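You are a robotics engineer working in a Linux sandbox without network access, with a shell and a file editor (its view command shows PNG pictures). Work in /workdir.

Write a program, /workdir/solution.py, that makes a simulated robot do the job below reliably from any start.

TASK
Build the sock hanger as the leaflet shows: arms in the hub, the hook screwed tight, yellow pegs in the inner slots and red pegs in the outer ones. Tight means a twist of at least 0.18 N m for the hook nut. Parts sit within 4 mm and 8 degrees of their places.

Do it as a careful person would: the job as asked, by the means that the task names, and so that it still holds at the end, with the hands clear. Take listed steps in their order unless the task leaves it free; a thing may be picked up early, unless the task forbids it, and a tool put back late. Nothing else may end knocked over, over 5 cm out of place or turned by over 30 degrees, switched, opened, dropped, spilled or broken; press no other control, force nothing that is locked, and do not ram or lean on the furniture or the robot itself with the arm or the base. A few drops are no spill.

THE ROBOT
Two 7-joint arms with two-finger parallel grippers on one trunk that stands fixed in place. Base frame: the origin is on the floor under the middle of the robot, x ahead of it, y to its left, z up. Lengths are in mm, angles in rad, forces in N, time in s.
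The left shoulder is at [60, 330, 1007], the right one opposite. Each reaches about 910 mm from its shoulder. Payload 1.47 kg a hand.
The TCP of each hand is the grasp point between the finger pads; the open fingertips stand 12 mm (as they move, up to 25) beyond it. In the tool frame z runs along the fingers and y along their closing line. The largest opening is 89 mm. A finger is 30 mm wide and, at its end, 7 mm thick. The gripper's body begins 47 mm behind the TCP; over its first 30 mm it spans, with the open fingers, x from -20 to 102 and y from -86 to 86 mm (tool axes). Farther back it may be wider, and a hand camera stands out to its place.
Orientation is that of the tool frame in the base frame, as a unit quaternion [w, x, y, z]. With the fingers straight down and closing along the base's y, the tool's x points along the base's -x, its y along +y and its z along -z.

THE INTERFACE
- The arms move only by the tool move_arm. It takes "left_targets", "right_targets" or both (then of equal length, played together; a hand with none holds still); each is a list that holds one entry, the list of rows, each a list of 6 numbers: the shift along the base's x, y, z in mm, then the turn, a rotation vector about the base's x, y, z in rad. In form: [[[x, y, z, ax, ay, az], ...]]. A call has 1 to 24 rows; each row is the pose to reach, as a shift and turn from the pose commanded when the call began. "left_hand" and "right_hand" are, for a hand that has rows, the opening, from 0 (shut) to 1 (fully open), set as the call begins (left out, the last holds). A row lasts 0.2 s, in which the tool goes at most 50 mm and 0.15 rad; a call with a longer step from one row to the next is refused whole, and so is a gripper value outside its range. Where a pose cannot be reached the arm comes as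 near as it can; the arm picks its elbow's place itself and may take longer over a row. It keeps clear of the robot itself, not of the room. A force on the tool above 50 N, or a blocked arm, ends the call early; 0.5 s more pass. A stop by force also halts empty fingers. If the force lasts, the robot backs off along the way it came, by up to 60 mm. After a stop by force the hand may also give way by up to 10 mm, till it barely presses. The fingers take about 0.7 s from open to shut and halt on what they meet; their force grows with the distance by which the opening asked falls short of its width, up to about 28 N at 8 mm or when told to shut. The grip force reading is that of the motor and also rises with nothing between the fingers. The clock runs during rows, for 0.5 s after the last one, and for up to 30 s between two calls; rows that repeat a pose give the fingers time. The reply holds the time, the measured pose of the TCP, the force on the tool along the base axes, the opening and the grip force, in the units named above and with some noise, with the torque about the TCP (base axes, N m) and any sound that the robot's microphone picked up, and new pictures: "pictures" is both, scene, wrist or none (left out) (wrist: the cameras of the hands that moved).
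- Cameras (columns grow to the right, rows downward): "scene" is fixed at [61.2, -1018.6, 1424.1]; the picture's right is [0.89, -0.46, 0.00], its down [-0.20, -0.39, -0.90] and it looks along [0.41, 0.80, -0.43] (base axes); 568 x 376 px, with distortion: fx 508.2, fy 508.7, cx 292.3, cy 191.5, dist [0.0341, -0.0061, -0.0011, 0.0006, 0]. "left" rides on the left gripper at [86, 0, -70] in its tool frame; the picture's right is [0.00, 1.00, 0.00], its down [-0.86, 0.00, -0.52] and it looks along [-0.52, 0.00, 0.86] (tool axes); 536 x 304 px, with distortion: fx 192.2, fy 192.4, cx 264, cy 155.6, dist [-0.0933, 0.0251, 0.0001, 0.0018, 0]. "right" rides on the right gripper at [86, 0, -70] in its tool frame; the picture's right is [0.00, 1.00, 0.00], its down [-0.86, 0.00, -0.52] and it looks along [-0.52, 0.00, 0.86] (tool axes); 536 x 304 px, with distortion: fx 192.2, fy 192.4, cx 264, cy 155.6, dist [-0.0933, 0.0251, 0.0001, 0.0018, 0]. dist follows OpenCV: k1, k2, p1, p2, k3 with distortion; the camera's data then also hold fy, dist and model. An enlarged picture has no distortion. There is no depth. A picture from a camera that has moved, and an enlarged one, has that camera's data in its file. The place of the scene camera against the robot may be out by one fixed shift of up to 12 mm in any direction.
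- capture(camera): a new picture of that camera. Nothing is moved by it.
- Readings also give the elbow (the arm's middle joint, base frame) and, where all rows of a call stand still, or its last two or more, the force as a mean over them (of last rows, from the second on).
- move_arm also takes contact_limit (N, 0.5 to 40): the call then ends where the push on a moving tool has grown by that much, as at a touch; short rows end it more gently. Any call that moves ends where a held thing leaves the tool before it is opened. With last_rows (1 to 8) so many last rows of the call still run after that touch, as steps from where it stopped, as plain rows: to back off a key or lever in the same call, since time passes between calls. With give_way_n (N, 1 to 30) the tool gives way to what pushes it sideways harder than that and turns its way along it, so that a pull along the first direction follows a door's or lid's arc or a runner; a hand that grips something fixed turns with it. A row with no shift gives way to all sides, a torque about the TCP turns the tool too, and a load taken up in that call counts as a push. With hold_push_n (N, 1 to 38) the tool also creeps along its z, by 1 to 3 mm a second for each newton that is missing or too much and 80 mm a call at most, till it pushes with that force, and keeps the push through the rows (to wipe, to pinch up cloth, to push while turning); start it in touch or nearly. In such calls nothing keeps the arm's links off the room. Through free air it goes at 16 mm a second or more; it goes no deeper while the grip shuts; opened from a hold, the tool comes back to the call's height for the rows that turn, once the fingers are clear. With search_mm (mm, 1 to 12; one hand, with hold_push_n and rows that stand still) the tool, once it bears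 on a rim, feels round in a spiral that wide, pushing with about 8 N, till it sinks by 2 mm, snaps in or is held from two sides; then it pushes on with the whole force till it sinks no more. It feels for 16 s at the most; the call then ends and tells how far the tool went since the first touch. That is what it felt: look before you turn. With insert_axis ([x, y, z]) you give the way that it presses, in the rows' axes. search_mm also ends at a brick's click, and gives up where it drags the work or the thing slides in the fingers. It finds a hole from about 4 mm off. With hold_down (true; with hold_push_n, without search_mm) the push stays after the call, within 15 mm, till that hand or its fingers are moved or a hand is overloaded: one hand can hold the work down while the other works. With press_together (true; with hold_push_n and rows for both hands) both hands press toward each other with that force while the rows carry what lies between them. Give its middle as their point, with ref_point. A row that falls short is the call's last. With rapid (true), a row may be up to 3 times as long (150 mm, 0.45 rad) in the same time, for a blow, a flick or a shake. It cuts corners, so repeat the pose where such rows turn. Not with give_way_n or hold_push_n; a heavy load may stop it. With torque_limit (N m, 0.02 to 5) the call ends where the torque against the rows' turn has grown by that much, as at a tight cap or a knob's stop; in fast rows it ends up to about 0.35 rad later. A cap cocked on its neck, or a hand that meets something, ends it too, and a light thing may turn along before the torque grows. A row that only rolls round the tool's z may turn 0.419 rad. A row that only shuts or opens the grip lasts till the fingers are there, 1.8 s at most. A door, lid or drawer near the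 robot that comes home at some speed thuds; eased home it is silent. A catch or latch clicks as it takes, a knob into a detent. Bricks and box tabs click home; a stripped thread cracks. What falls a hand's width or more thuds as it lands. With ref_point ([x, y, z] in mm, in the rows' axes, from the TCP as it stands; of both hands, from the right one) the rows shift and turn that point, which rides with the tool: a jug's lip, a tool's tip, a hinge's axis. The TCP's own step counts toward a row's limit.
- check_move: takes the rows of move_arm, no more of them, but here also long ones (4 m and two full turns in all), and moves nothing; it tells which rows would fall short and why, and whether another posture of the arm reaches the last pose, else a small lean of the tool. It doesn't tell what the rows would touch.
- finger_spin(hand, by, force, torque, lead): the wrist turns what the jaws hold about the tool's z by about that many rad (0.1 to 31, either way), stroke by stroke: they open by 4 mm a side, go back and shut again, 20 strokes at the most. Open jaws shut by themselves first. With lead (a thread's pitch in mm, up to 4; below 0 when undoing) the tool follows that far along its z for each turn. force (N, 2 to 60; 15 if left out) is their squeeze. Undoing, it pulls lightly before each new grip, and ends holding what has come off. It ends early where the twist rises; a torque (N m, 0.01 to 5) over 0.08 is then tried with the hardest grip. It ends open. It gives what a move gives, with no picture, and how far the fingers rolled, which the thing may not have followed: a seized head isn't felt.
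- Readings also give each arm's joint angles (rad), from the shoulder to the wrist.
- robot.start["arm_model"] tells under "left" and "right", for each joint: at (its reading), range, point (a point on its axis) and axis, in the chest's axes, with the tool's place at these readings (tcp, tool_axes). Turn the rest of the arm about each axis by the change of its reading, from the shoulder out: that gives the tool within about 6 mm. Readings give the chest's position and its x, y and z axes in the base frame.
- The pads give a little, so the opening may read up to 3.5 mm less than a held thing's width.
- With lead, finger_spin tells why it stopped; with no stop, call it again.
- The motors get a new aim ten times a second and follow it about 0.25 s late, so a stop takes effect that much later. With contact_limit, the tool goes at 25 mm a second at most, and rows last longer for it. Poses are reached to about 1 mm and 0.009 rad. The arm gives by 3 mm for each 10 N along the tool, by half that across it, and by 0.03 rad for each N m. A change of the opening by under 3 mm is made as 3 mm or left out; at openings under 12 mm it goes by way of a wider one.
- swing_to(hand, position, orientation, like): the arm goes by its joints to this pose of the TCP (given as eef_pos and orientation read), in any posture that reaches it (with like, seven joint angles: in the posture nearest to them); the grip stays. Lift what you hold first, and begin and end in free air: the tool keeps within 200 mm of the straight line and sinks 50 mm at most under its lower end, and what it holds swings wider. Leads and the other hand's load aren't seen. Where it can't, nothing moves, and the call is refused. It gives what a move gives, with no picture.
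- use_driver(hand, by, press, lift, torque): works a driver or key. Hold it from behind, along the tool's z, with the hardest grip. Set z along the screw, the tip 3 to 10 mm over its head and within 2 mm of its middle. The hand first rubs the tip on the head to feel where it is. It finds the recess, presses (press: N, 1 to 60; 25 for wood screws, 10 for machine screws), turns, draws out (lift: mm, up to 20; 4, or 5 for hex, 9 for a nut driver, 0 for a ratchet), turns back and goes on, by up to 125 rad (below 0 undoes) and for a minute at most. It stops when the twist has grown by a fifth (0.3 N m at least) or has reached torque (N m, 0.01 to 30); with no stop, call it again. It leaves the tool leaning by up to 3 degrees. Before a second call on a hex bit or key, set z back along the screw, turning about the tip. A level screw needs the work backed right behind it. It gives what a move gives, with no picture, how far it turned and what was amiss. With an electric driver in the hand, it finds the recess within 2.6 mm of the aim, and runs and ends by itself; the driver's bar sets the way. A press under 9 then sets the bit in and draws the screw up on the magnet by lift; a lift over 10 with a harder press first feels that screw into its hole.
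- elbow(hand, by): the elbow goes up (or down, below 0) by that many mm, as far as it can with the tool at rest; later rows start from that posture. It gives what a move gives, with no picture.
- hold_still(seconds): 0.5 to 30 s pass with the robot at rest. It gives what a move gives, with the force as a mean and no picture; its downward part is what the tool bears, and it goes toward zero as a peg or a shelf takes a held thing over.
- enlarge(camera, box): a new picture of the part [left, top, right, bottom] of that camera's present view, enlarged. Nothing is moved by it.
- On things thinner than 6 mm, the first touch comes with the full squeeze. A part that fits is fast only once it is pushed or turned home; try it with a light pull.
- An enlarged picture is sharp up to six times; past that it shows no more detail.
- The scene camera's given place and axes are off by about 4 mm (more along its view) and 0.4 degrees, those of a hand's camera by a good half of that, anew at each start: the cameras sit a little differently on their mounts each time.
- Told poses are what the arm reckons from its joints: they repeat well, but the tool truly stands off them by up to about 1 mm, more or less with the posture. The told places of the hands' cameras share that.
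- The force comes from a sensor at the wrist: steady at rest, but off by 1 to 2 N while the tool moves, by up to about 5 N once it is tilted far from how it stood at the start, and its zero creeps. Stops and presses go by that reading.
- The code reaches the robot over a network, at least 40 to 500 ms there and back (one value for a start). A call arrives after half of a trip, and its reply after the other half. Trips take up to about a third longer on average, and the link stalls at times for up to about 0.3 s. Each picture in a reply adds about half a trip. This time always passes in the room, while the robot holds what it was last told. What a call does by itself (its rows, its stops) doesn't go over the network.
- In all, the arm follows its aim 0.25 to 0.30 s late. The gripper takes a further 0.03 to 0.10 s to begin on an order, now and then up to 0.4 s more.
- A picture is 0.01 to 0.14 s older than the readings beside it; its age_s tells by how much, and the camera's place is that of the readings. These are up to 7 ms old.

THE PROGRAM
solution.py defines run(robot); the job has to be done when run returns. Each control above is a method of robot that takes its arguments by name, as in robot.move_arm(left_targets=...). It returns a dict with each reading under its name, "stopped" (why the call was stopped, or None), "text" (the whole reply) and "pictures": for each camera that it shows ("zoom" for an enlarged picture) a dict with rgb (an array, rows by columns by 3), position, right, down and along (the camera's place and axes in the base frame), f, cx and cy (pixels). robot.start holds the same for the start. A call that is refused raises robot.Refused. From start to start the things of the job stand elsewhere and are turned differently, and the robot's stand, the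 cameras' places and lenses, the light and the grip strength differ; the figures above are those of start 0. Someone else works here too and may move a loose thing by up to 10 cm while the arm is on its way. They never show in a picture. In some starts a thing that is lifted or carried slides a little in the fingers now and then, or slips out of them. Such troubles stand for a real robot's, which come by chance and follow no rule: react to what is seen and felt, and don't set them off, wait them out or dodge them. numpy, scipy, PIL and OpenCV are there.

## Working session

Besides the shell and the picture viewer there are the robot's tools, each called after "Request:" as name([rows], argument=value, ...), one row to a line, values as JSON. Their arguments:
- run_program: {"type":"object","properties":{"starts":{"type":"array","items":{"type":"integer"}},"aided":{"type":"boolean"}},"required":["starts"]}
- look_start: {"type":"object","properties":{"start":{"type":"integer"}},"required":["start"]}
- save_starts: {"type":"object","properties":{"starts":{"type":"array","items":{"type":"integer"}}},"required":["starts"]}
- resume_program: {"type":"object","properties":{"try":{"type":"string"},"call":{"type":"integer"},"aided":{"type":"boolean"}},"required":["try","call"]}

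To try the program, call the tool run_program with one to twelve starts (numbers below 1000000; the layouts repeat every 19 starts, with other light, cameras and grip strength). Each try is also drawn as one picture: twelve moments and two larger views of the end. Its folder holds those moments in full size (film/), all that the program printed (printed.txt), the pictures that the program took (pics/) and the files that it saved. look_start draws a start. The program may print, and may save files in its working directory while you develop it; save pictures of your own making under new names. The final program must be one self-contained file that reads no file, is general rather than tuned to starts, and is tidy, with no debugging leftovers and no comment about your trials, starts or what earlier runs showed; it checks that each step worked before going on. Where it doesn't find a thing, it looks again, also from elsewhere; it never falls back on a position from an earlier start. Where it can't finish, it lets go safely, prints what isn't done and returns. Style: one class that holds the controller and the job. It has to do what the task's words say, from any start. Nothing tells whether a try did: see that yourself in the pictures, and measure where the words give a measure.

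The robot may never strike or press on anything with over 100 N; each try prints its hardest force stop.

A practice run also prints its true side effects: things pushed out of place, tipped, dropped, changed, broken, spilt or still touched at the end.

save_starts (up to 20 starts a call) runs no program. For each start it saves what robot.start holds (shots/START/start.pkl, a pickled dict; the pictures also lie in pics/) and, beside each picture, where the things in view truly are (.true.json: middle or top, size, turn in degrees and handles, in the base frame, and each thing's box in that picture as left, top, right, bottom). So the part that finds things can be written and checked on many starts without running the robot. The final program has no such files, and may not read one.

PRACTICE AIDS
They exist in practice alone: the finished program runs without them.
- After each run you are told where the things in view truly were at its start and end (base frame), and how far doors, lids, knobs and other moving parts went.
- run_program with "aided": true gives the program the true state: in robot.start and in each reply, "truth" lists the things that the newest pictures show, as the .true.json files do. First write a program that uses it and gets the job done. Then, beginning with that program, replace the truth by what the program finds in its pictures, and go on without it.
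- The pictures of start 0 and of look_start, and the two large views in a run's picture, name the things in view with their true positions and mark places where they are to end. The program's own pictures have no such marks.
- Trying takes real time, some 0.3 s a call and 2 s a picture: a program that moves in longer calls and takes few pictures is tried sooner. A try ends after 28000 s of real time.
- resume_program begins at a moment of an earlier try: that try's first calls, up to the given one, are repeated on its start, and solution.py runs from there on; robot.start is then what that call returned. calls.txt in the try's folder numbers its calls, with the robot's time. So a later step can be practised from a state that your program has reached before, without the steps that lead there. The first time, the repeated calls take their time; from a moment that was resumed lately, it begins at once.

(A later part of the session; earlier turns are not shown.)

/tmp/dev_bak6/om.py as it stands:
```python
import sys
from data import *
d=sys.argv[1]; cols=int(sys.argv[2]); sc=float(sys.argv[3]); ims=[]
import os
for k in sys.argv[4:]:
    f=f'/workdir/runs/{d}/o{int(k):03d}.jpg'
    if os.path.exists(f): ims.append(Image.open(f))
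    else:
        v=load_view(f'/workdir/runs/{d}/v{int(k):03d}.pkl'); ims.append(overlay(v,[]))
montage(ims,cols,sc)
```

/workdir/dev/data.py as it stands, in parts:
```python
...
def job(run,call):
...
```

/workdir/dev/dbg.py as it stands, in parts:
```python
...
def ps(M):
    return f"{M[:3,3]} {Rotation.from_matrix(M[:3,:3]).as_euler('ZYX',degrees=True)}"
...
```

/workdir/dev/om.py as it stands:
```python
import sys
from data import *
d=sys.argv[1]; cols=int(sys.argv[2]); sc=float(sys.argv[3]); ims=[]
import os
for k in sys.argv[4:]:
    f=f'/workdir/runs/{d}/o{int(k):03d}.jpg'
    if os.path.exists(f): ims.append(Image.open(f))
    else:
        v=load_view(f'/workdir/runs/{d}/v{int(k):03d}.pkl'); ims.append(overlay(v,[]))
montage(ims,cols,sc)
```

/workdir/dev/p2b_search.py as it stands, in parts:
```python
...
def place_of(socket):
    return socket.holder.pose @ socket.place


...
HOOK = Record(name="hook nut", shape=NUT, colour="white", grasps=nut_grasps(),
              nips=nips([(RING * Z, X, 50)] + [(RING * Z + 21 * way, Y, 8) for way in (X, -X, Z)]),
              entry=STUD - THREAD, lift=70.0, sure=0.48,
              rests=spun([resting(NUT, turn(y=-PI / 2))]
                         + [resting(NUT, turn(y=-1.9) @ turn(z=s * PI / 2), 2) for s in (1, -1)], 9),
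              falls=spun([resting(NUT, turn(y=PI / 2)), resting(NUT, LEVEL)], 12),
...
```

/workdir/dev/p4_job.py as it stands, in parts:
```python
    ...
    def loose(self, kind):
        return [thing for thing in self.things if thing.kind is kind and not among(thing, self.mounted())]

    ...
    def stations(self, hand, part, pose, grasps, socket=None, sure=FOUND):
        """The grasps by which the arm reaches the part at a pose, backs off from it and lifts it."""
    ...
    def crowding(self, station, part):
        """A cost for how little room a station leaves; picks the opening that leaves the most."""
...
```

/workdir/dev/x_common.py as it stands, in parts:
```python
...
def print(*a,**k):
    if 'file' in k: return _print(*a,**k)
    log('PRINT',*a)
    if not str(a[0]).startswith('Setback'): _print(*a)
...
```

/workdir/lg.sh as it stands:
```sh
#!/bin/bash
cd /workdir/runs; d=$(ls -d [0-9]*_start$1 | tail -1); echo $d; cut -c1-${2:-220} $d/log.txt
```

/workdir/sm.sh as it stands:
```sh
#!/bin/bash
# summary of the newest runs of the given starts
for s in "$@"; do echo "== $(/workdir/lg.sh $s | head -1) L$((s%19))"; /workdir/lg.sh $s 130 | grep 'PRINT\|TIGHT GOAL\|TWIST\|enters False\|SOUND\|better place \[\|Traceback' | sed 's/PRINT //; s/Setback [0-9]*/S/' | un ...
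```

Request:
run_program(starts=[201,203,205,207,209,211], aided=false)

```text
start 201: the program ran to its end; ended at 5414 s after 2117 calls; force stops 0; side effects: sh hook on the floor; picture: runs/037_start201/film.png
truly, at the start (base frame, mm): sock hanger hub middle [550.0, 109.0, 798.0], turned 149.0 degrees; hanger arm middle [350.0, 507.0, 753.0], turned 179.0 degrees; hanger peg middle [364.0, -177.0, 784.0], turned -90.0 degrees; hanger peg middle [365.0, -73.0, 784.0], turned -90.0 degrees; hanger arm middle [430.0, 367.0, 756.0], turned -99.0 degrees; hanger peg middle [439.0, -229.0, 784.0], turned -90.0 degrees; hanger peg middle [364.0, -229.0, 784.0], turned -90.0 degrees; hanger arm middle [490.0, 543.0, 755.0], turned -10.0 degrees; hanger peg middle [440.0, -125.0, 784.0], turned -90.0 degrees; hanger peg middle [439.0, -177.0, 784.0], turned -90.0 degrees; hanger arm middle [529.0, 376.0, 756.0], turned -169.0 degrees; hanger peg middle [365.0, -125.0, 784.0], turned -90.0 degrees; hanger peg middle [440.0, -73.0, 784.0], turned -90.0 degrees; hook nut middle [539.0, -94.0, 773.0], turned -76.0 degrees; hanger peg board middle [454.0, -152.0, 758.0], turned -90.0 degrees; sock hanger leaflet middle [793.0, 188.0, 873.0], turned -91.0 degrees
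truly, at the end (base frame, mm): sock hanger hub middle [492.0, 111.0, 798.0], turned 149.0 degrees; hanger arm middle [454.0, 49.0, 833.0], turned -121.0 degrees; hanger peg middle [364.0, -177.0, 784.0], turned -90.0 degrees; hanger peg middle [365.0, -73.0, 784.0], turned -90.0 degrees; hanger arm middle [530.0, 174.0, 833.0], turned 59.0 degrees; hanger peg middle [439.0, -226.0, 784.0], turned -90.0 degrees; hanger peg middle [364.0, -229.0, 784.0], turned -90.0 degrees; hanger arm middle [555.0, 73.0, 833.0], turned -31.0 degrees; hanger peg middle [440.0, -125.0, 784.0], turned -90.0 degrees; hanger peg middle [438.0, -178.0, 784.0], turned -90.0 degrees; hanger arm middle [430.0, 149.0, 833.0], turned 149.0 degrees; hanger peg middle [365.0, -125.0, 784.0], turned -90.0 degrees; hanger peg middle [440.0, -73.0, 784.0], turned -90.0 degrees; hook nut middle [498.0, -433.0, 16.0], turned -1.0 degrees; hanger arm board middle [461.0, 447.0, 748.0], turned -89.0 degrees
Not done: 1 x hook nut not mounted, 4 x yellow peg not mounted, 4 x red peg not mounted, hook nut not tight

start 203: the program ran to its end; ended at 3474 s after 1469 calls; force stops 0; side effects: none; picture: runs/037_start203/film.png
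truly, at the start (base frame, mm): sock hanger hub middle [468.0, 208.0, 798.0], turned -133.0 degrees; hanger arm middle [322.0, 522.0, 757.0], turned 113.0 degrees; hanger peg middle [331.0, -94.0, 784.0], turned -95.0 degrees; hanger peg middle [340.0, 10.0, 784.0], turned -95.0 degrees; hanger arm middle [397.0, 647.0, 755.0], turned 76.0 degrees; hanger peg middle [401.0, -152.0, 784.0], turned -95.0 degrees; hanger peg middle [326.0, -146.0, 784.0], turned -95.0 degrees; hanger arm middle [448.0, 519.0, 758.0], turned -88.0 degrees; hanger peg middle [410.0, -49.0, 784.0], turned -95.0 degrees; hanger peg middle [405.0, -100.0, 784.0], turned -95.0 degrees; hanger arm middle [509.0, 556.0, 755.0], turned 112.0 degrees; hanger peg middle [335.0, -42.0, 784.0], turned -95.0 degrees; hanger peg middle [414.0, 3.0, 784.0], turned -95.0 degrees; hook nut middle [556.0, 10.0, 773.0], turned 72.0 degrees; hanger peg board middle [423.0, -76.0, 758.0], turned -95.0 degrees; yellow plug middle [624.0, -159.0, 754.0], turned -90.0 degrees
truly, at the end (base frame, mm): sock hanger hub middle [467.0, 207.0, 798.0], turned -131.0 degrees; hanger arm middle [412.0, 256.0, 835.0], turned 138.0 degrees; hanger peg middle [377.0, -123.0, 755.0], turned 11.0 degrees; hanger peg middle [340.0, 10.0, 784.0], turned -95.0 degrees; hanger arm middle [522.0, 159.0, 835.0], turned -41.0 degrees; hanger peg middle [345.0, -152.0, 757.0], turned 82.0 degrees; hanger peg middle [326.0, -146.0, 784.0], turned -95.0 degrees; hanger arm middle [515.0, 262.0, 835.0], turned 48.0 degrees; hanger peg middle [419.0, 153.0, 821.0], turned -131.0 degrees; hanger peg middle [405.0, -104.0, 784.0], turned -95.0 degrees; hanger arm middle [418.0, 152.0, 835.0], turned -131.0 degrees; hanger peg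 middle [373.0, -48.0, 755.0], turned -17.0 degrees; hanger peg middle [415.0, 3.0, 784.0], turned -95.0 degrees; hook nut middle [467.0, 207.0, 887.0], turned 45.0 degrees; hanger arm board middle [426.0, 570.0, 748.0], turned -90.0 degrees
Not done: 3 x yellow peg not mounted, 4 x red peg not mounted

start 205: the program ran to its end; ended at 5789 s after 2110 calls; force stops 0; side effects: none; picture: runs/037_start205/film.png
truly, at the start (base frame, mm): sock hanger hub middle [503.0, 219.0, 798.0], turned -70.0 degrees; hanger arm middle [415.0, 399.0, 753.0], turned -17.0 degrees; hanger peg middle [379.0, -122.0, 784.0], turned -92.0 degrees; hanger peg middle [384.0, -18.0, 784.0], turned -92.0 degrees; hanger arm middle [356.0, 580.0, 755.0], turned 123.0 degrees; hanger peg middle [452.0, -177.0, 784.0], turned -92.0 degrees; hanger peg middle [377.0, -174.0, 784.0], turned -92.0 degrees; hanger arm middle [590.0, 535.0, 755.0], turned 96.0 degrees; hanger peg middle [456.0, -74.0, 784.0], turned -92.0 degrees; hanger peg middle [454.0, -125.0, 784.0], turned -92.0 degrees; hanger arm middle [526.0, 548.0, 755.0], turned -89.0 degrees; hanger peg middle [381.0, -70.0, 784.0], turned -92.0 degrees; hanger peg middle [458.0, -22.0, 784.0], turned -92.0 degrees; hook nut middle [594.0, 63.0, 756.0], turned 94.0 degrees; hanger peg board middle [470.0, -100.0, 758.0], turned -92.0 degrees; yellow plug middle [674.0, -117.0, 754.0], turned -90.0 degrees
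truly, at the end (base frame, mm): sock hanger hub middle [503.0, 219.0, 798.0], turned -69.0 degrees; hanger arm middle [572.0, 245.0, 833.0], turned 21.0 degrees; hanger peg middle [379.0, -122.0, 784.0], turned -92.0 degrees; hanger peg middle [384.0, -18.0, 784.0], turned -92.0 degrees; hanger arm middle [529.0, 150.0, 833.0], turned -69.0 degrees; hanger peg middle [452.0, -177.0, 784.0], turned -92.0 degrees; hanger peg middle [377.0, -174.0, 784.0], turned -92.0 degrees; hanger arm middle [477.0, 287.0, 833.0], turned 111.0 degrees; hanger peg middle [456.0, -73.0, 784.0], turned -91.0 degrees; hanger peg middle [453.0, -125.0, 784.0], turned -92.0 degrees; hanger arm middle [435.0, 193.0, 833.0], turned -159.0 degrees; hanger peg middle [383.0, -69.0, 784.0], turned -92.0 degrees; hanger peg middle [458.0, -22.0, 784.0], turned -92.0 degrees; hook nut middle [398.0, -70.0, 797.0], turned 47.0 degrees; hanger arm board middle [463.0, 518.0, 748.0], turned -89.0 degrees
Not done: 1 x hook nut not mounted, 4 x yellow peg not mounted, 4 x red peg not mounted, hook nut not tight

start 207: the program ran to its end; ended at 5500 s after 2129 calls; force stops 0; side effects: sh hook on the floor; picture: runs/037_start207/film.png
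truly, at the start (base frame, mm): sock hanger hub middle [628.0, 262.0, 798.0], turned 28.0 degrees; hanger arm middle [653.0, 542.0, 758.0], turned -174.0 degrees; hanger peg middle [487.0, -30.0, 784.0], turned -89.0 degrees; hanger peg middle [486.0, 74.0, 784.0], turned -89.0 degrees; hanger arm middle [589.0, 490.0, 755.0], turned -9.0 degrees; hanger peg middle [562.0, -81.0, 784.0], turned -89.0 degrees; hanger peg middle [487.0, -82.0, 784.0], turned -89.0 degrees; hanger arm middle [565.0, 664.0, 755.0], turned 96.0 degrees; hanger peg middle [561.0, 23.0, 784.0], turned -89.0 degrees; hanger peg middle [562.0, -29.0, 784.0], turned -89.0 degrees; hanger arm middle [671.0, 632.0, 755.0], turned 125.0 degrees; hanger peg middle [486.0, 22.0, 784.0], turned -89.0 degrees; hanger peg middle [561.0, 75.0, 784.0], turned -89.0 degrees; hook nut middle [715.0, 42.0, 768.0], turned 33.0 degrees; hanger peg board middle [576.0, -3.0, 758.0], turned -89.0 degrees; yellow plug middle [774.0, -109.0, 754.0], turned -90.0 degrees
truly, at the end (base frame, mm): sock hanger hub middle [628.0, 261.0, 798.0], turned 29.0 degrees; hanger arm middle [593.0, 326.0, 833.0], turned 119.0 degrees; hanger peg middle [486.0, -31.0, 784.0], turned -90.0 degrees; hanger peg middle [486.0, 74.0, 784.0], turned -89.0 degrees; hanger arm middle [692.0, 296.0, 833.0], turned 29.0 degrees; hanger peg middle [562.0, -81.0, 784.0], turned -89.0 degrees; hanger peg middle [487.0, -83.0, 784.0], turned -89.0 degrees; hanger arm middle [663.0, 197.0, 833.0], turned -61.0 degrees; hanger peg middle [561.0, 23.0, 784.0], turned -89.0 degrees; hanger peg middle [562.0, -29.0, 784.0], turned -89.0 degrees; hanger arm middle [564.0, 226.0, 833.0], turned -151.0 degrees; hanger peg middle [486.0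, 22.0, 784.0], turned -89.0 degrees; hanger peg middle [560.0, 78.0, 784.0], turned -89.0 degrees; hook nut middle [349.0, 102.0, 42.0], turned -73.0 degrees
Not done: 1 x hook nut not mounted, 4 x yellow peg not mounted, 4 x red peg not mounted, hook nut not tight

start 209: the program ran to its end; ended at 5616 s after 2635 calls; force stops 0; side effects: sh yellow3 on the floor; picture: runs/037_start209/film.png
truly, at the start (base frame, mm): sock hanger hub middle [621.0, 136.0, 798.0], turned -176.0 degrees; hanger arm middle [493.0, 258.0, 750.0], turned 173.0 degrees; hanger peg middle [465.0, -267.0, 784.0], turned -88.0 degrees; hanger peg middle [462.0, -163.0, 784.0], turned -88.0 degrees; hanger arm middle [630.0, 477.0, 755.0], turned -97.0 degrees; hanger peg middle [542.0, -316.0, 784.0], turned -88.0 degrees; hanger peg middle [467.0, -319.0, 784.0], turned -88.0 degrees; hanger arm middle [575.0, 388.0, 758.0], turned -86.0 degrees; hanger peg middle [538.0, -212.0, 784.0], turned -88.0 degrees; hanger peg middle [540.0, -264.0, 784.0], turned -88.0 degrees; hanger arm middle [735.0, 337.0, 754.0], turned 97.0 degrees; hanger peg middle [464.0, -215.0, 784.0], turned -88.0 degrees; hanger peg middle [537.0, -160.0, 784.0], turned -88.0 degrees; hook nut middle [724.0, -219.0, 765.0], turned -89.0 degrees; hanger peg board middle [554.0, -238.0, 758.0], turned -88.0 degrees; hanger arm board middle [565.0, 389.0, 748.0], turned -86.0 degrees
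truly, at the end (base frame, mm): sock hanger hub middle [519.0, 46.0, 798.0], turned -176.0 degrees; hanger arm middle [591.0, 51.0, 835.0], turned 4.0 degrees; hanger peg middle [447.0, 41.0, 821.0], turned -176.0 degrees; hanger peg middle [466.0, -147.0, 784.0], turned -90.0 degrees; hanger arm middle [524.0, -27.0, 835.0], turned -86.0 degrees; hanger peg middle [590.0, 51.0, 821.0], turned 5.0 degrees; hanger peg middle [466.0, -301.0, 784.0], turned -90.0 degrees; hanger arm middle [514.0, 118.0, 835.0], turned 94.0 degrees; hanger peg middle [514.0, 117.0, 821.0], turned 94.0 degrees; hanger peg middle [541.0, -251.0, 784.0], turned -90.0 degrees; hanger arm middle [446.0, 40.0, 835.0], turned -176.0 degrees; hanger peg middle [394.0, -59.0, 9.0], turned -94.0 degrees; hanger peg middle [540.0, -150.0, 784.0], turned -89.0 degrees; hook nut middle [519.0, 46.0, 887.0], turned -2.0 degrees
Not done: 1 x yellow peg not mounted, 4 x red peg not mounted

start 211: the program ran to its end; ended at 4260 s after 2455 calls; force stops 0; side effects: sh yellow3 on the floor; picture: runs/037_start211/film.png
truly, at the start (base frame, mm): sock hanger hub middle [499.0, 168.0, 798.0], turned 37.0 degrees; hanger arm middle [317.0, 376.0, 758.0], turned -104.0 degrees; hanger peg middle [326.0, -236.0, 784.0], turned -97.0 degrees; hanger peg middle [337.0, -133.0, 784.0], turned -97.0 degrees; hanger arm middle [305.0, 517.0, 754.0], turned 82.0 degrees; hanger peg middle [394.0, -297.0, 784.0], turned -97.0 degrees; hanger peg middle [320.0, -288.0, 784.0], turned -97.0 degrees; hanger arm middle [451.0, 516.0, 755.0], turned -43.0 degrees; hanger peg middle [406.0, -193.0, 784.0], turned -97.0 degrees; hanger peg middle [400.0, -245.0, 784.0], turned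 -97.0 degrees; hanger arm middle [566.0, 303.0, 748.0], turned 46.0 degrees; hanger peg middle [332.0, -185.0, 784.0], turned -97.0 degrees; hanger peg middle [412.0, -142.0, 784.0], turned -97.0 degrees; hook nut middle [522.0, -170.0, 773.0], turned 15.0 degrees; hanger peg board middle [418.0, -221.0, 758.0], turned -97.0 degrees; yellow plug middle [624.0, -259.0, 754.0], turned -90.0 degrees
truly, at the end (base frame, mm): sock hanger hub middle [501.0, 169.0, 798.0], turned 43.0 degrees; hanger arm middle [452.0, 223.0, 835.0], turned 133.0 degrees; hanger peg middle [553.0, 217.0, 821.0], turned 44.0 degrees; hanger peg middle [338.0, -134.0, 784.0], turned -97.0 degrees; hanger arm middle [551.0, 116.0, 835.0], turned -47.0 degrees; hanger peg middle [550.0, 117.0, 821.0], turned -47.0 degrees; hanger peg middle [320.0, -288.0, 784.0], turned -97.0 degrees; hanger arm middle [447.0, 119.0, 835.0], turned -137.0 degrees; hanger peg middle [453.0, 222.0, 821.0], turned 133.0 degrees; hanger peg middle [400.0, -245.0, 784.0], turned -97.0 degrees; hanger arm middle [554.0, 218.0, 835.0], turned 43.0 degrees; hanger peg middle [-124.0, -729.0, 7.0], turned -61.0 degrees; hanger peg middle [412.0, -142.0, 784.0], turned -97.0 degrees; hook nut middle [501.0, 169.0, 887.0], turned 37.0 degrees; hanger arm board middle [422.0, 419.0, 748.0], turned -95.0 degrees
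Not done: 1 x yellow peg not mounted, 4 x red peg not mounted
```

```bash
cd /workdir; for s in 201 203 205 207 209 211; do N=70 ./sm.sh $s | grep -v "SOUND\|slipped out\|TWIST" | sed 's/DROP \(...\).*/DROP \1/; s/put down.*/put down/; s/makeshift \(\[[^]]*\]\) \[[^]]*\]/mk \1/'| cut -c1-110 | head -40; done
```

```text
== 037_start201 L11
  1 S: the hub is not where it was seen
  1 INJECTED DROP hoo
  1 INJECTED DROP hoo
 37 S: the hook nut has to be looked for
  1 Not done: 1 x hook nut not mounted, 4 x yellow peg not mounted, 4 x red peg not mounted, hook nut not tigh
== 037_start203 L13
  1 INJECTED DROP yel
  1 mk [378.98 -14.29 756.44] ('left', 72.8, '[  4.94  13.69 -35.15] [-180.      8.59  -90.  ]'
  1 INJECTED DROP yel
  1 INJECTED DROP yel
  1 INJECTED DROP yel
  1 INJECTED DROP yel
  1 mk [362.19 -82.43 757.8 ] None 2.6s
  1 S: there is no way to bring the yellow peg to its place
  1 mk [369.84 -87.74 757.4 ] None 2.5s
  1 S: there is no way to bring the yellow peg to its place
  1 mk [368.03 -90.19 754.02] None 2.2s
  1 S: there is no way to bring the yellow peg to its place
  1 mk [362.22 -82.48 756.87] None 2.0s
  1 S: there is no way to bring the yellow peg to its place
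  1 mk [444.94 -59.13 756.65] ('left', 72.8, '[  0.    13.69 -35.9 ] [ 0.  0. 90.]', 0.0, 0.6) 2.0
  1 INJECTED DROP yel
  1 mk [ 349.94 -117.26  762.05] None 1.3s
  1 S: there is no way to bring the yellow peg to its place
  1 mk [369.12 -88.37 756.84] None 1.9s
  1 S: there is no way to bring the yellow peg to its place
  1 mk [ 350.06 -117.59  761.85] None 1.5s
  1 S: there is no way to bring the yellow peg to its place
  1 mk [ 349.31 -116.98  762.02] None 2.1s
  1 S: there is no way to bring the yellow peg to its place
  1 mk [ 348.2  -116.51  757.47] None 1.4s
  1 S: there is no way to bring the yellow peg to its place
  1 mk [ 349.64 -117.62  761.4 ] None 1.6s
  1 S: there is no way to bring the yellow peg to its place
  1 mk [ 349.67 -117.64  761.27] None 1.7s
  1 S: there is no way to bring the yellow peg to its place
  1 mk [ 350.05 -117.19  761.8 ] None 2.1s
  1 S: there is no way to bring the yellow peg to its place
  1 mk [368.89 -88.86 756.21] None 1.4s
  1 S: there is no way to bring the yellow peg to its place
  1 mk [ 349.91 -117.07  761.57] None 1.4s
  1 S: there is no way to bring the yellow peg to its place
  1 mk [ 349.74 -117.8   761.05] None 1.1s
  1 S: there is no way to bring the yellow peg to its place
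  1 mk [ 350.08 -117.29  762.23] None 1.2s
== 037_start205 L15
  1 INJECTED DROP hoo
  1 mk [ 414.09 -138.42  763.74] ('right', 8, '[-0.   -5.14 99.23] [180.     0.   165.68]', 0.6, 0
  1 S: the fingers did not close well on the hook nut
  1 mk [ 414.04 -136.65  767.97] ('right', 8, '[ 0.    0.   99.87] [  0.   0. 180.]', 1.1, 0.1)
  1 put down
  1 S: the hook nut has to be taken afresh
  1 mk [682.52 -21.59 740.23] ('right', 8, '[-21.     0.    78.87] [  0.   0. 180.]', 0.0, 0.0) 0.7s
  1 put down
  1 S: the hook nut has to be taken afresh
  1 mk [682.4  -21.32 739.9 ] ('right', 8, '[-21.     0.    78.87] [  0.   0. 180.]', 0.0, 0.0) 0.8s
  1 INJECTED DROP hoo
 35 S: the hook nut has to be looked for
  1 Not done: 1 x hook nut not mounted, 4 x yellow peg not mounted, 4 x red peg not mounted, hook nut not tigh
== 037_start207 L17
  1 INJECTED DROP hoo
  1 INJECTED DROP hoo
  1 INJECTED DROP hoo
  2 S: the hook nut has to be looked for
  1 S: the hook nut is no longer where it was
  1 put down
  1 S: the hook nut has to be taken afresh
  1 S: the hook nut has to be looked for
  1 S: the hook nut is no longer where it was
 31 S: the hook nut has to be looked for
  1 Not done: 1 x hook nut not mounted, 4 x yellow peg not mounted, 4 x red peg not mounted, hook nut not tigh
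== 037_start209 L0
  1 better place [516.13  46.3  844.54] [3.77 0.   0.  ] [4.48]
  1 INJECTED DROP hoo
  4 S: the hook nut has to be looked for
  1 S: the yellow peg did not come along
  1 S: the yellow peg has to be looked for
  1 S: the yellow peg is no longer where it was
 32 S: the yellow peg has to be looked for
  1 Not done: 1 x yellow peg not mounted, 4 x red peg not mounted
== 037_start211 L2
  1 INJECTED DROP yel
  1 mk [ 368.85 -142.94  756.85] ('left', 72.8, '[ -9.89  13.69 -34.41] [180.    -8.59 -90.  ]', 1
  1 INJECTED DROP yel
  1 mk [ 375.68 -249.95  761.25] ('right', 72.8, '[ 13.69  -4.94 -36.65] [ 90.    -8.59 -90.  ]', 
  1 INJECTED DROP yel
 37 S: the yellow peg has to be looked for
  1 Not done: 1 x yellow peg not mounted, 4 x red peg not mounted
```

```bash
cd /workdir; ./lg.sh 209 210 | awk '/INJECTED/{f=1} f{print} /no longer where/{exit}' | grep -v "loc audit\|loc check_load\|stop \|stroke\|pressed\|loc sight\|shut" | awk '/loc inspect/{l=$0;next} {if(l)print l; l=""; print}' | cut -c1-175 | tail -100
```

```text
    loc view_hanger None v[82, 83] s=0.87 n=1677 d=[ 0.1 -0.1 -0.4] [ 0.  -0.1 -0. ]
    loc inspect white v[84, 85] s=0.45 n=196 d=[0.8 1.2 4.8] [ 1.1  0.8 -0.1]
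    loc view_hanger None v[98] s=0.89 n=822 d=[ 0.2  0.2 -0.2] [-0. -0. -0.]
SURVEY 49s table 740.5 [('hub', 517, 47, 799), ('yel', 542, -320, 784), ('yel', 538, -212, 784), ('yel', 466, -268, 784), ('yel', 463, -215, 784), ('red', 537, -161, 784), ('r
STEP call 322 t 649.6 mounted 4 hub [516.87  46.75 844.54] [3.47 0.   0.  ]
    loc inspect white v[99, 100] s=0.31 n=195 d=[-0.  -0.1 -0.1] [-0. -0.  0.]
PRINT Setback 2: the hook nut has to be looked for
STOCK call 328
    loc view_hanger None v[101, 102] s=0.89 n=1676 d=[-0.2 -0.2 -0.1] [-0.1 -0.1  0. ]
    loc view_hanger None v[113] s=0.88 n=829 d=[-0.2 -0.   0. ] [ 0.  -0.1 -0. ]
SURVEY 48s table 740.5 [('hub', 516, 47, 799), ('yel', 542, -320, 784), ('yel', 538, -212, 784), ('yel', 466, -268, 784), ('yel', 463, -215, 784), ('red', 537, -161, 784), ('r
STEP call 366 t 777.0 mounted 4 hub [516.41  46.56 844.54] [3.46 0.   0.  ]
    loc inspect white v[114, 115] s=0.37 n=238 d=[-6.2  1.7  3.3] [ 0.1 -1.   0.7]
PRINT Setback 3: the hook nut has to be looked for
STOCK call 373
    loc view_hanger None v[116, 117] s=0.87 n=1674 d=[ 0.3 -0.1 -0.1] [-0.  -0.1  0. ]
    loc view_hanger None v[130] s=0.88 n=822 d=[-0.2  0.3 -0.3] [ 0. -0. -0.]
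SURVEY 65s table 740.5 [('hub', 516, 47, 799), ('yel', 542, -320, 784), ('yel', 538, -212, 784), ('yel', 466, -268, 784), ('yel', 463, -215, 784), ('red', 537, -161, 784), ('r
STEP call 416 t 915.0 mounted 4 hub [516.48  46.75 844.54] [3.47 0.   0.  ]
    loc inspect white v[131, 132] s=0.20 n=157 d=[-2.   1.5 -6.6] [0.2 3.3 5.4]
PRINT Setback 4: the hook nut has to be looked for
STOCK call 423
    loc view_hanger None v[133, 134] s=0.88 n=1673 d=[ 0.  -0.1 -0.5] [-0.  -0.1  0. ]
    loc view_hanger None v[147] s=0.88 n=827 d=[ 0.2 -0.2 -0.1] [ 0.  -0.1 -0. ]
SURVEY 57s table 740.5 [('hub', 517, 46, 799), ('yel', 542, -320, 784), ('yel', 538, -212, 784), ('yel', 466, -268, 784), ('yel', 463, -215, 784), ('red', 537, -161, 784), ('r
STEP call 466 t 1053.9 mounted 4 hub [516.68  46.48 844.54] [3.48 0.   0.  ]
    loc inspect white v[148, 149] s=0.40 n=166 d=[ 0.6  4.5 -3.3] [-4.5 -1.1  0.5]
PRINT Setback 5: the hook nut has to be looked for
STOCK call 475
    loc view_hanger None v[150, 151] s=0.88 n=1675 d=[-0.   0.2 -0.2] [-0.  -0.1 -0. ]
    loc view_hanger None v[162] s=0.88 n=824 d=[-0.  -0.1 -0.3] [-0. -0. -0.]
SURVEY 56s table 740.5 [('hub', 517, 47, 799), ('yel', 542, -320, 784), ('yel', 538, -212, 784), ('yel', 466, -268, 784), ('yel', 463, -215, 784), ('red', 537, -161, 784), ('r
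STEP call 516 t 1197.7 mounted 4 hub [516.64  46.61 844.54] [3.45 0.   0.  ]
    loc inspect white v[163, 164] s=0.68 n=257 d=[-0. -0. -0.] [ 0. -0.  0.]
  plan hook nut [('left', [-11.0, 6.0, -2.0], [0.8, -0.5, 0.3], 0.6, 0.0), ('right', [0.0, 0.0, 64.0], [0.0, 0.0, -1.0], 0.8, 0.0), ('right', [0.0, 0.0, 64.0], [0.0, 0.0, -1.0
    loc approach white v[165] s=0.90 n=89 d=[ 0.2  0.4 -0.3] [-0.4  1.2  0.1]
    loc close_in white v[166] s=0.84 n=81 d=[ 0.9 -0.  -0.5] [-0.2 -0.5  1.4]
  plan hook nut [('left', [-13.0, 6.0, -6.0], [0.8, -0.5, 0.5], 0.0, 0.0), ('right', [0.0, 0.0, 64.0], [0.0, 0.0, -1.0], 0.8, 0.0), ('right', [0.0, 0.0, 64.0], [0.0, 0.0, -1.0
    SOUND 540 heard: thud, thud
    loc approach white v[169] s=0.70 n=91 d=[-2.1  0.2  2. ] [-0.  -0.   0.5]
    loc close_in white v[170] s=0.60 n=59 d=[ 0.1 -0.5  0.6] [ 0.2 -0.5  0.5]
  plan hook nut [('right', [-4.0, -0.0, 63.0], [0.1, 0.0, -1.0], 0.0, 0.0), ('right', [-4.0, -0.0, 63.0], [0.1, 0.0, -1.0], 0.0, 0.0)] 0.0s call 559
  enters True dz 0.4 [ 0.6  0.4 -2.5]
    loc confirm white v[177] s=0.78 n=106 d=[-1.1 -0.   0.4] [0.  0.7 0. ]
  MOUNTED hook nut [-1.07  0.04  0.39] [0.01 0.65 0.06]
STEP call 575 t 1365.1 mounted 5 hub [518.58  46.08 844.54] [4.07 0.   0.  ]
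    loc view_hanger None v[178, 179] s=0.88 n=1178 d=[-0.4  0.8 -0.5] [-0. -0. -0.]
    loc view_nut white v[178, 179] s=0.73 n=204 d=[ 0.2 -0.1 -0.6] [-0.  -0.1  4.3]
  nut height 6.38 rel yaw 0.2
  TWIST 0.33 7
    loc view_hanger None v[181, 182] s=0.89 n=1176 d=[ 0.2  0.  -0.3] [-0.2 -0.2  0.1]
    loc view_nut white v[181, 182] s=0.73 n=190 d=[ 0.1 -0.2 -2.8] [ 0.   0.1 -1.7]
  nut height 0.22 rel yaw -5.7
STEP call 696 t 1594.4 mounted 5 hub [518.32  46.49 844.54] [4.04 0.   0.  ]
    loc inspect yellow v[183, 184] s=0.74 n=115 d=[-0.  0. -0.] [-0. -0. -0.]
  plan yellow peg [('right', [0.0, 0.0, 16.0], [0.0, 0.0, -1.0], 0.1, 0.0), ('right', [0.0, 0.0, 16.0], [0.0, 0.0, -1.0], -0.0, 0.1)] 0.5s call 705
    loc approach yellow v[185] s=0.67 n=60 d=[ 0.   1.4 -0. ] [-1.2 -0.3 -0.3]
    loc close_in yellow v[186] s=0.87 n=31 d=[-0.2 -2.   1.1] [ 2.2  0.4 -0. ]
  plan yellow peg [('right', [2.0, -0.0, 16.0], [-0.0, 0.0, -1.0], 0.0, 0.0), ('right', [2.0, -0.0, 16.0], [-0.0, 0.0, -1.0], 0.0, 0.1)] 0.4s call 715
  enters True dz 4.5 [ 0.2  0.4 -0.4]
    loc confirm yellow v[193] s=0.90 n=46 d=[0.9 0.2 2.5] [ 0.9  1.  -0.2]
  MOUNTED yellow peg [0.89 0.16 2.49] [179.81  -0.89  -1.  ]
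STEP call 730 t 1661.3 mounted 6 hub [517.8   45.98 844.54] [4.05 0.   0.  ]
    loc inspect yellow v[194, 195] s=0.82 n=111 d=[-0.  0.  0.] [-0.2 -0.1  0.1]
  plan yellow peg [('left', [0.0, 0.0, 16.0], [0.0, 0.0, -1.0], 0.1, 0.0), ('left', [0.0, 0.0, 16.0], [0.0, 0.0, -1.0], 0.0, 0.1)] 0.2s call 736
    loc approach yellow v[196] s=0.82 n=54 d=[0.4 0.3 0.7] [ 0.2 -0.6 -0.3]
    loc close_in yellow v[197] s=0.89 n=31 d=[-0.3 -0.4  1. ] [1.3 0.2 0.1]
PRINT Setback 6: the yellow peg did not come along
STOCK call 750
    loc view_hanger None v[198, 199] s=0.87 n=1120 d=[ 0.5  0.3 -0.1] [-0.2 -0.2  0.1]
STEP call 756 t 1712.4 mounted 6 hub [518.35  46.29 844.54] [4.16 0.   0.  ]
    loc inspect yellow v[200, 201] s=0.81 n=113 d=[-0. -0. -0.] [ 0.  0. -0.]
  plan yellow peg [('right', [0.0, 0.0, 16.0], [0.0, 0.0, -1.0], 0.0, 0.0), ('right', [0.0, 0.0, 16.0], [0.0, 0.0, -1.0], 0.0, 0.1)] 0.3s call 765
    loc approach yellow v[202] s=0.83 n=60 d=[0.2 0.1 0.6] [ 0.3 -0.4 -0.1]
    loc close_in yellow v[203] s=0.83 n=33 d=[-0.1 -0.7  0.7] [ 1.4 -0.3  0.3]
  plan yellow peg [('right', [1.0, -0.0, 15.0], [-0.0, 0.0, -1.0], 0.0, 0.0), ('right', [1.0, -0.0, 15.0], [-0.0, 0.0, -1.0], 0.0, 0.1)] 0.2s call 775
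  enters True dz 4.3 [ 0.   0.2 -0.6]
    loc confirm yellow v[210] s=0.86 n=46 d=[0.1 0.7 2. ] [-0.6  1.   0.1]
  MOUNTED yellow peg [ 0.73 -0.12  2.05] [-179.91   -0.5    -1.06]
STEP call 792 t 1782.8 mounted 7 hub [518.15  45.12 844.54] [3.99 0.   0.  ]
    loc inspect yellow v[211, 212] s=0.86 n=100 d=[-0.  0. -0.] [-0. -0.  0.]
  plan yellow peg [('left', [0.0, 0.0, 16.0], [0.0, 0.0, -1.0], 0.1, 0.0), ('left', [0.0, 0.0, 16.0], [0.0, 0.0, -1.0], 0.0, 0.1)] 0.2s call 799
    loc approach yellow v[213] s=0.84 n=60 d=[0.3 0.3 1.2] [ 0.2 -1.7  0.7]
    loc close_in yellow v[214] s=0.92 n=31 d=[ 0.1 -0.1  0.7] [ 0.8  0.4 -0.1]
  plan yellow peg [('left', [1.0, -0.0, 15.0], [0.0, -0.0, -1.0], 0.0, 0.0), ('left', [1.0, -0.0, 15.0], [0.0, -0.0, -1.0], 0.0, 0.2)] 0.2s call 812
  enters True dz 4.0 [ 0.3 -0.5  0.2]
    loc confirm yellow v[221] s=0.93 n=39 d=[-0.4  0.   1.2] [-0.1 -1.  -0. ]
  MOUNTED yellow peg [ 0.36 -0.06  1.16] [179.96  -1.02  -0.13]
STEP call 827 t 1849.0 mounted 8 hub [518.75  46.13 844.54] [4.23 0.   0.  ]
    loc inspect yellow v[222, 223] s=0.05 n=116 d=[ 0.8 -0.2 -0.3] [-0.  -1.1  1.6]
PRINT Setback 7: the yellow peg has to be looked for
STOCK call 836
    loc view_hanger None v[224, 225] s=0.88 n=1003 d=[ 0.  -0.  -0.7] [-0.  -0.2 -0.1]
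    loc view_hanger None v[238] s=0.90 n=483 d=[-0.   0.  -0.7] [-0.  -0.1 -0. ]
SURVEY 5s table 740.5 [('hub', 519, 46, 799), ('red', 537, -161, 784), ('red', 468, -320, 784), ('red', 540, -264, 784), ('red', 461, -165, 784), ('yel', 767, -309, 784)]
STEP call 881 t 1960.2 mounted 8 hub [518.74  46.16 844.54] [4.14 0.   0.  ]
    loc inspect yellow v[239, 240] s=0.54 n=100 d=[-0.   0.  -0.1] [-0.  0. -0.]
  plan yellow peg [('right', [0.0, -25.0, -57.0], [0.0, 0.9, 0.4], 1.4, 0.0), ('left', [0.0, 0.0, 16.0], [0.0, 0.0, -1.0], 1.0, 0.0), ('left', [0.0, 0.0, 16.0], [0.0, 0.0, -1.
    loc approach yellow v[241] s=0.24 n=62 d=[ 0.4 -1.4  0.3] [ 0.1  0.1 -0. ]
PRINT Setback 8: the yellow peg is no longer where it was
```

```bash
cd /workdir/dev; python om.py ../runs/037_start209 4 0.45 84 85 163 164 165 166 167 168 196 197 239 240; ../lg.sh 209 300 | grep -B1 -A1 "v\[167\]\|v\[197\]" | cut -c1-200;  ../lg.sh 209 900 | grep SURVEY | head -6 | sed "s/.*('hoo/hoo/"
```

```text
    loc close_in white v[166] s=0.84 n=81 d=[ 0.9 -0.  -0.5] [-0.2 -0.5  1.4]
    loc check_load white v[167] s=0.44 n=112 d=[0.7 0.8 1.7] [0.7 0.4 0.1]
    loc check_load white v[167] s=0.63 n=105 d=[ 1.4 -0.6 -0.7] [ 0.2 -1.2  0.5]
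  plan hook nut [('left', [-13.0, 6.0, -6.0], [0.8, -0.5, 0.5], 0.0, 0.0), ('right', [0.0, 0.0, 64.0], [0.0, 0.0, -1.0], 0.8, 0.0), ('right', [0.0, 0.0, 64.0], [0.0, 0.0, -1.0], 0.0, 0.0)] 0.2s call 5
--
    shut 16.0
    loc close_in yellow v[197] s=0.89 n=31 d=[-0.3 -0.4  1. ] [1.3 0.2 0.1]
    stop 748 stopped in row 2 (left hand): the held thing left the tool; the commanded pose is now the measured o
hoo', 722, -218, 771)]
hoo', 486, 324, 771)]
hoo', 541, 717, 771)]
hoo', 361, 712, 759)]
hoo', 484, -315, 771)]
hoo', 481, -157, 759)]
```

View /tmp/m.png

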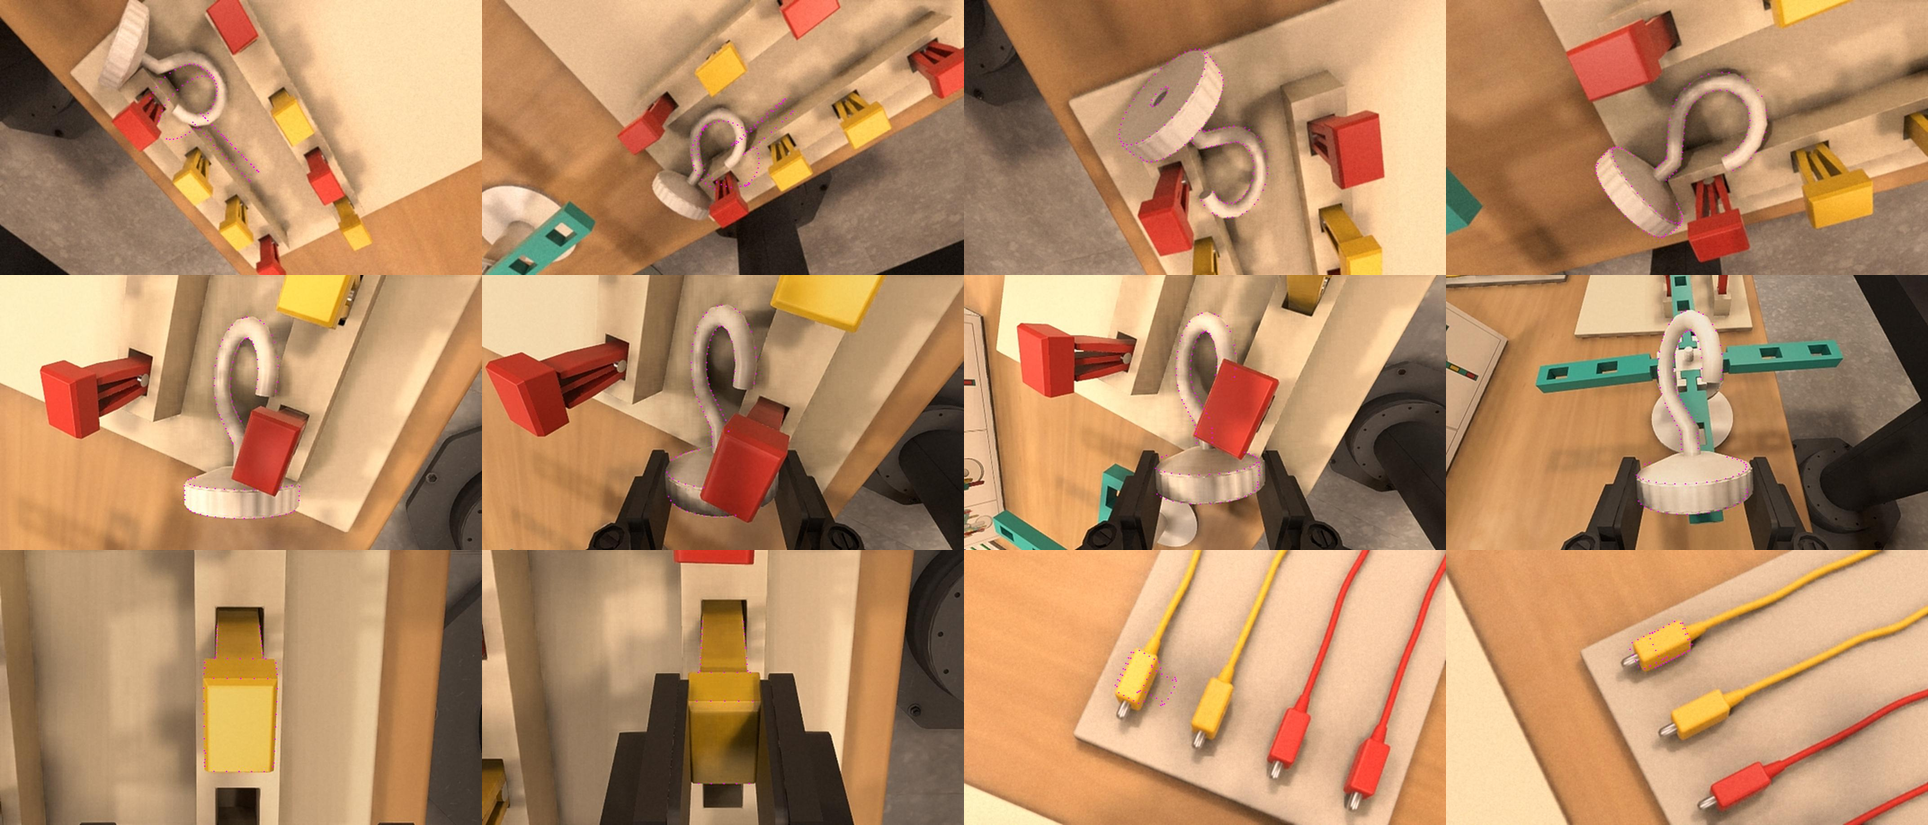

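```bash
cd /workdir; ./lg.sh 205 400 | awk '/PRINT put down/{n++} n==1||n==2{print}' | grep -v "loc audit\|stop \|view_hanger\|STOCK" | cut -c1-200 | head -24; echo; ./lg.sh 207 900 | sed "s/SURVEY.*('hoo/SURVEY hoo/" | awk '/INJECTED/{n++} n>=3{print}' | grep -v "loc audit\|view_hanger\|STOCK\|STEP" | cut -c1-230 | head -42
```

```text
PRINT put down [683.39 -20.61 741.96] [26.12  0.33  0.49]
PRINT Setback 3: the hook nut has to be taken afresh
STEP call 302 t 716.3 mounted 4 hub [503.23 218.98 843.97] [21.1  0.   0. ]
    loc inspect white v[90, 91] s=0.67 n=219 d=[-0.9 -1.  -1.7] [-0.2 -0.5  0.4]
    loc inspect white v[90, 91] s=0.46 n=206 d=[-3.8 -2.6 -1.6] [-1.2  0.7 -4.1]
    loc inspect white v[90, 91] s=0.67 n=219 d=[0. 0. 0.] [ 0. -0.  0.]
    loc inspect white v[90, 91] s=0.67 n=219 d=[-0. -0.  0.] [-0.  0. -0.]
    loc inspect white v[90, 91] s=0.67 n=219 d=[0. 0. 0.] [-0. -0.  0.]
  plan hook nut None 0.1s call 312
  plan hook nut None 0.1s call 312
  plan hook nut None 0.1s call 312
  plan hook nut None 0.1s call 312
  plan hook nut None 0.1s call 312
PRINT makeshift [682.52 -21.59 740.23] [26.53 -0.09  0.11] ('right', 8, '[-21.     0.    78.87] [  0.   0. 180.]', 0.0, 0.0) 0.7s
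    loc approach white v[92] s=0.60 n=89 d=[0.5 0.1 2.1] [-0.5  0.8 -0.1]
    shut 7.9
    loc close_in white v[93] s=0.66 n=81 d=[ 0.6  0.3 -0.3] [ 0.1 -0.2 -0.2]
    loc check_load white v[94] s=0.63 n=81 d=[-0.2 -0.2 -0.4] [-0.1  0.1 -0. ]
  plan hook nut None 0.1s call 323
PRINT put down [683.12 -20.97 742.28] [26.11  0.24 -0.04]
PRINT Setback 4: the hook nut has to be taken afresh
STEP call 337 t 814.8 mounted 4 hub [503.32 219.09 843.97] [21.07  0.    0.  ]
    loc inspect white v[97, 98] s=0.66 n=225 d=[-0.7 -0.4 -2.4] [ 0.1 -0.4  0.3]
    loc inspect white v[97, 98] s=0.43 n=225 d=[ 0.6 -4.7 -2.5] [-1.5 -0.6  7.5]

PRINT INJECTED DROP hook nut [493.7  -33.52 884.22] [-2.02 32.16 91.24]
    shut 0.0
PRINT Setback 3: the hook nut has slipped out of the fingers
    shut 0.0
    loc inspect white v[118, 119] s=0.33 n=222 d=[ 17.8   9.1 -32.2] [-0.9  0.3 -1.8]
    loc inspect white v[118, 119] s=0.46 n=182 d=[  4.1   3.6 -51.3] [-7.4 10.4  1.5]
    loc inspect white v[118, 119] s=0.47 n=191 d=[ -0.1   4.  -10. ] [-4.6 -2.8 -1.1]
    loc inspect white v[118, 119] s=0.44 n=191 d=[-0.1 -0.1 -0.3] [-0.3  0.  -0. ]
    loc inspect white v[118, 119] s=0.44 n=191 d=[-0.1 -0.1 -0.3] [-0.3  0.  -0. ]
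SURVEY hoo', 481, 544, 771)]
    loc inspect white v[133, 134] s=0.20 n=216 d=[ 9.7 -9.3 10.3] [ 2.5  4.6 -3.7]
    loc inspect white v[133, 134] s=0.25 n=213 d=[ 7.2 -7.9  6. ] [-1.1  2.5 -0. ]
    loc inspect white v[133, 134] s=0.28 n=193 d=[0.1 0.5 6.8] [-2.5  1.4  0.3]
    loc inspect white v[133, 134] s=0.32 n=222 d=[ 0.2  2.1 -3.6] [-2.7  0.1 -2.5]
    loc inspect white v[133, 134] s=0.32 n=221 d=[ -4.5   1.8 -10.7] [ 0.9 -0.1 -0.3]
PRINT Setback 4: the hook nut has to be looked for
SURVEY hoo', 552, 81, 771)]
    loc inspect white v[150, 151] s=0.29 n=197 d=[-14.9  -4.1  14.4] [-0.5 -7.4  3.9]
    loc inspect white v[150, 151] s=0.30 n=216 d=[19.8 -7.  60.9] [-1.3  4.8 -2.6]
    loc inspect white v[150, 151] s=0.38 n=185 d=[-4.7 -0.2  2.5] [-0.1  2.7  0.1]
    loc inspect white v[150, 151] s=0.39 n=177 d=[ 0.4 -0.2  2.6] [-0.  -0.9 -0.1]
    loc inspect white v[150, 151] s=0.40 n=186 d=[ 0.6 -0.2  2.7] [-0.  -1.4 -0.2]
PRINT Setback 5: the hook nut has to be looked for
SURVEY hoo', 552, -17, 771)]
    loc inspect white v[165, 166] s=0.33 n=122 d=[ 2.5  0.7 -0.5] [2.4 0.9 1.1]
    loc inspect white v[165, 166] s=0.48 n=220 d=[-18.2   5.3  25.4] [-5.5 -6.3  0.7]
    loc inspect white v[165, 166] s=0.51 n=208 d=[0.1 0.1 0.3] [0.3 3.8 1.3]
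    loc inspect white v[165, 166] s=0.53 n=196 d=[-0.1 -0.1 -0. ] [-0.1  0.1 -0.6]
    loc inspect white v[165, 166] s=0.53 n=196 d=[-0. -0. -0.] [-0.1 -0.2  0. ]
  plan hook nut [('left', [21.0, 0.0, 58.0], [-1.0, 0.0, 0.0], 0.4, 4.2), ('right', [0.0, -10.0, 2.0], [0.0, 1.0, 0.0], 0.8, 0.0), ('left', [0.0, 0.0, 64.0], [0.0, 0.0, -1.0], 0.8, 0.0), ('left', [0.0, 0.0, 64.0], [0.0, 0.0, -1.0]
    loc approach white v[167] s=0.37 n=53 d=[ 0.9 -0.4  0.2] [ 0.4 -0.5 -0.9]
PRINT Setback 6: the hook nut is no longer where it was
    loc inspect white v[170, 171] s=0.49 n=213 d=[ 0.1 -0.  -0.3] [-1.  -6.1 -0.6]
    loc inspect white v[170, 171] s=0.48 n=215 d=[-1.   0.3 -0.3] [ 0.  -2.8 -1.7]
    loc inspect white v[170, 171] s=0.51 n=191 d=[ 0.1  0.  -0. ] [-0.6 -3.4 -0.6]
    loc inspect white v[170, 171] s=0.50 n=197 d=[-0. -0. -0.] [-0.5 -2.1 -1.2]
    loc inspect white v[170, 171] s=0.50 n=197 d=[-0. -0. -0.] [-0.5 -2.1 -1.2]
  plan hook nut [('right', [-42.0, 0.0, 7.0], [1.0, -0.0, 0.0], 3.2, 0.3), ('left', [0.0, 0.0, 64.0], [0.0, 0.0, -1.0], 0.7, 0.0), ('left', [0.0, 0.0, 64.0], [0.0, 0.0, -1.0], 0.0, 0.0)] 1.2s call 537
    loc approach white v[172] s=0.52 n=81 d=[-0.3  0.4  0.7] [-0.3  1.  -0.3]
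    shut 14.7
    loc close_in white v[173] s=0.46 n=55 d=[-0.2  1.3  0.7] [-0.7  0.4  0.7]
    loc check_load white v[174] s=0.30 n=99 d=[ 0.4  0.2 -0. ] [-0.4  0.9  0.4]
```

```bash
cd /workdir; ./lg.sh 207 900 | sed "s/SURVEY.*('hoo/SURVEY hoo/" | awk '/v\[174\]/{n++} n>=1{print}' | grep -v "loc audit\|view_hanger\|STOCK\|STEP" | awk '/loc inspect/{l=$0;next} {if(l)print l; l=""; print}'| cut -c1-170 | head -16; cd dev; python om.py ../runs/037_start207 4 0.45 118 119 165 166 167 170 171 172 173 174 177 178
PYTHONPATH=.:$PYTHONPATH python - <<'E'
from data import *
j=job('037_start205',302); nut=j.loose(HOOK)[0]
for h in j.hands.values():
    print(h.name,'start',[(s.grasp.width,round(s.cost,1),j.crowding(s,nut)) for s in j.stations(h,nut,nut.pose,HOOK.grasps)],'end',[(s.grasp.width,round(s.cost,1),j.crowding(s,nut)) for s in j.stations(h,nut,place_of(j.stud),HOOK.grasps,j.stud)])
print(ps(j.leaflet.pose))
E
```

```text
    loc check_load white v[174] s=0.30 n=99 d=[ 0.4  0.2 -0. ] [-0.4  0.9  0.4]
    loc check_load white v[174] s=0.51 n=98 d=[ 2.9 -0.5  0.9] [-0.8  0.5  0.7]
  plan hook nut None 0.1s call 547
    stop 551 stopped in row 19 (right hand): the force on the tool changed by as much as was asked; the commanded
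PRINT put down [457.68 226.05 769.28] [152.    58.17  92.46]
PRINT Setback 7: the hook nut has to be taken afresh
    loc inspect white v[177, 178] s=0.46 n=197 d=[-0.  0. -0.] [0.  0.1 0. ]
PRINT Setback 8: the hook nut has to be looked for
SURVEY hoo', 435, 197, 759)]
    loc inspect white v[194, 195] s=0.83 n=252 d=[ 0. -0. -0.] [0. 0. 0.]
  plan hook nut [('right', [-6.0, 11.0, -2.0], [0.5, -0.8, 0.3], 0.4, 0.0), ('left', [0.0, 0.0, 64.0], [0.0, 0.0, -1.0], 0.7, 0.0), ('left', [0.0, 0.0, 64.0], [0.0, 0.0, 
    loc approach white v[196] s=0.06 n=106 d=[-1.6 -4.4  0.1] [-0.  0. -1.]
PRINT Setback 9: the hook nut is no longer where it was
    SOUND 625 heard: thud
    loc inspect white v[199, 200] s=0.25 n=239 d=[ 0.  -0.   0.1] [ 0.1  0.  -0. ]
PRINT Setback 10: the hook nut has to be looked for
left start [] end [(8, np.float64(2.0), 0.0), (8, np.float64(0.0), 0.0)]
right start [(8, np.float64(0.3), 0.0)] end []
[692. 300. 740.] [0. 0. 0.]
```

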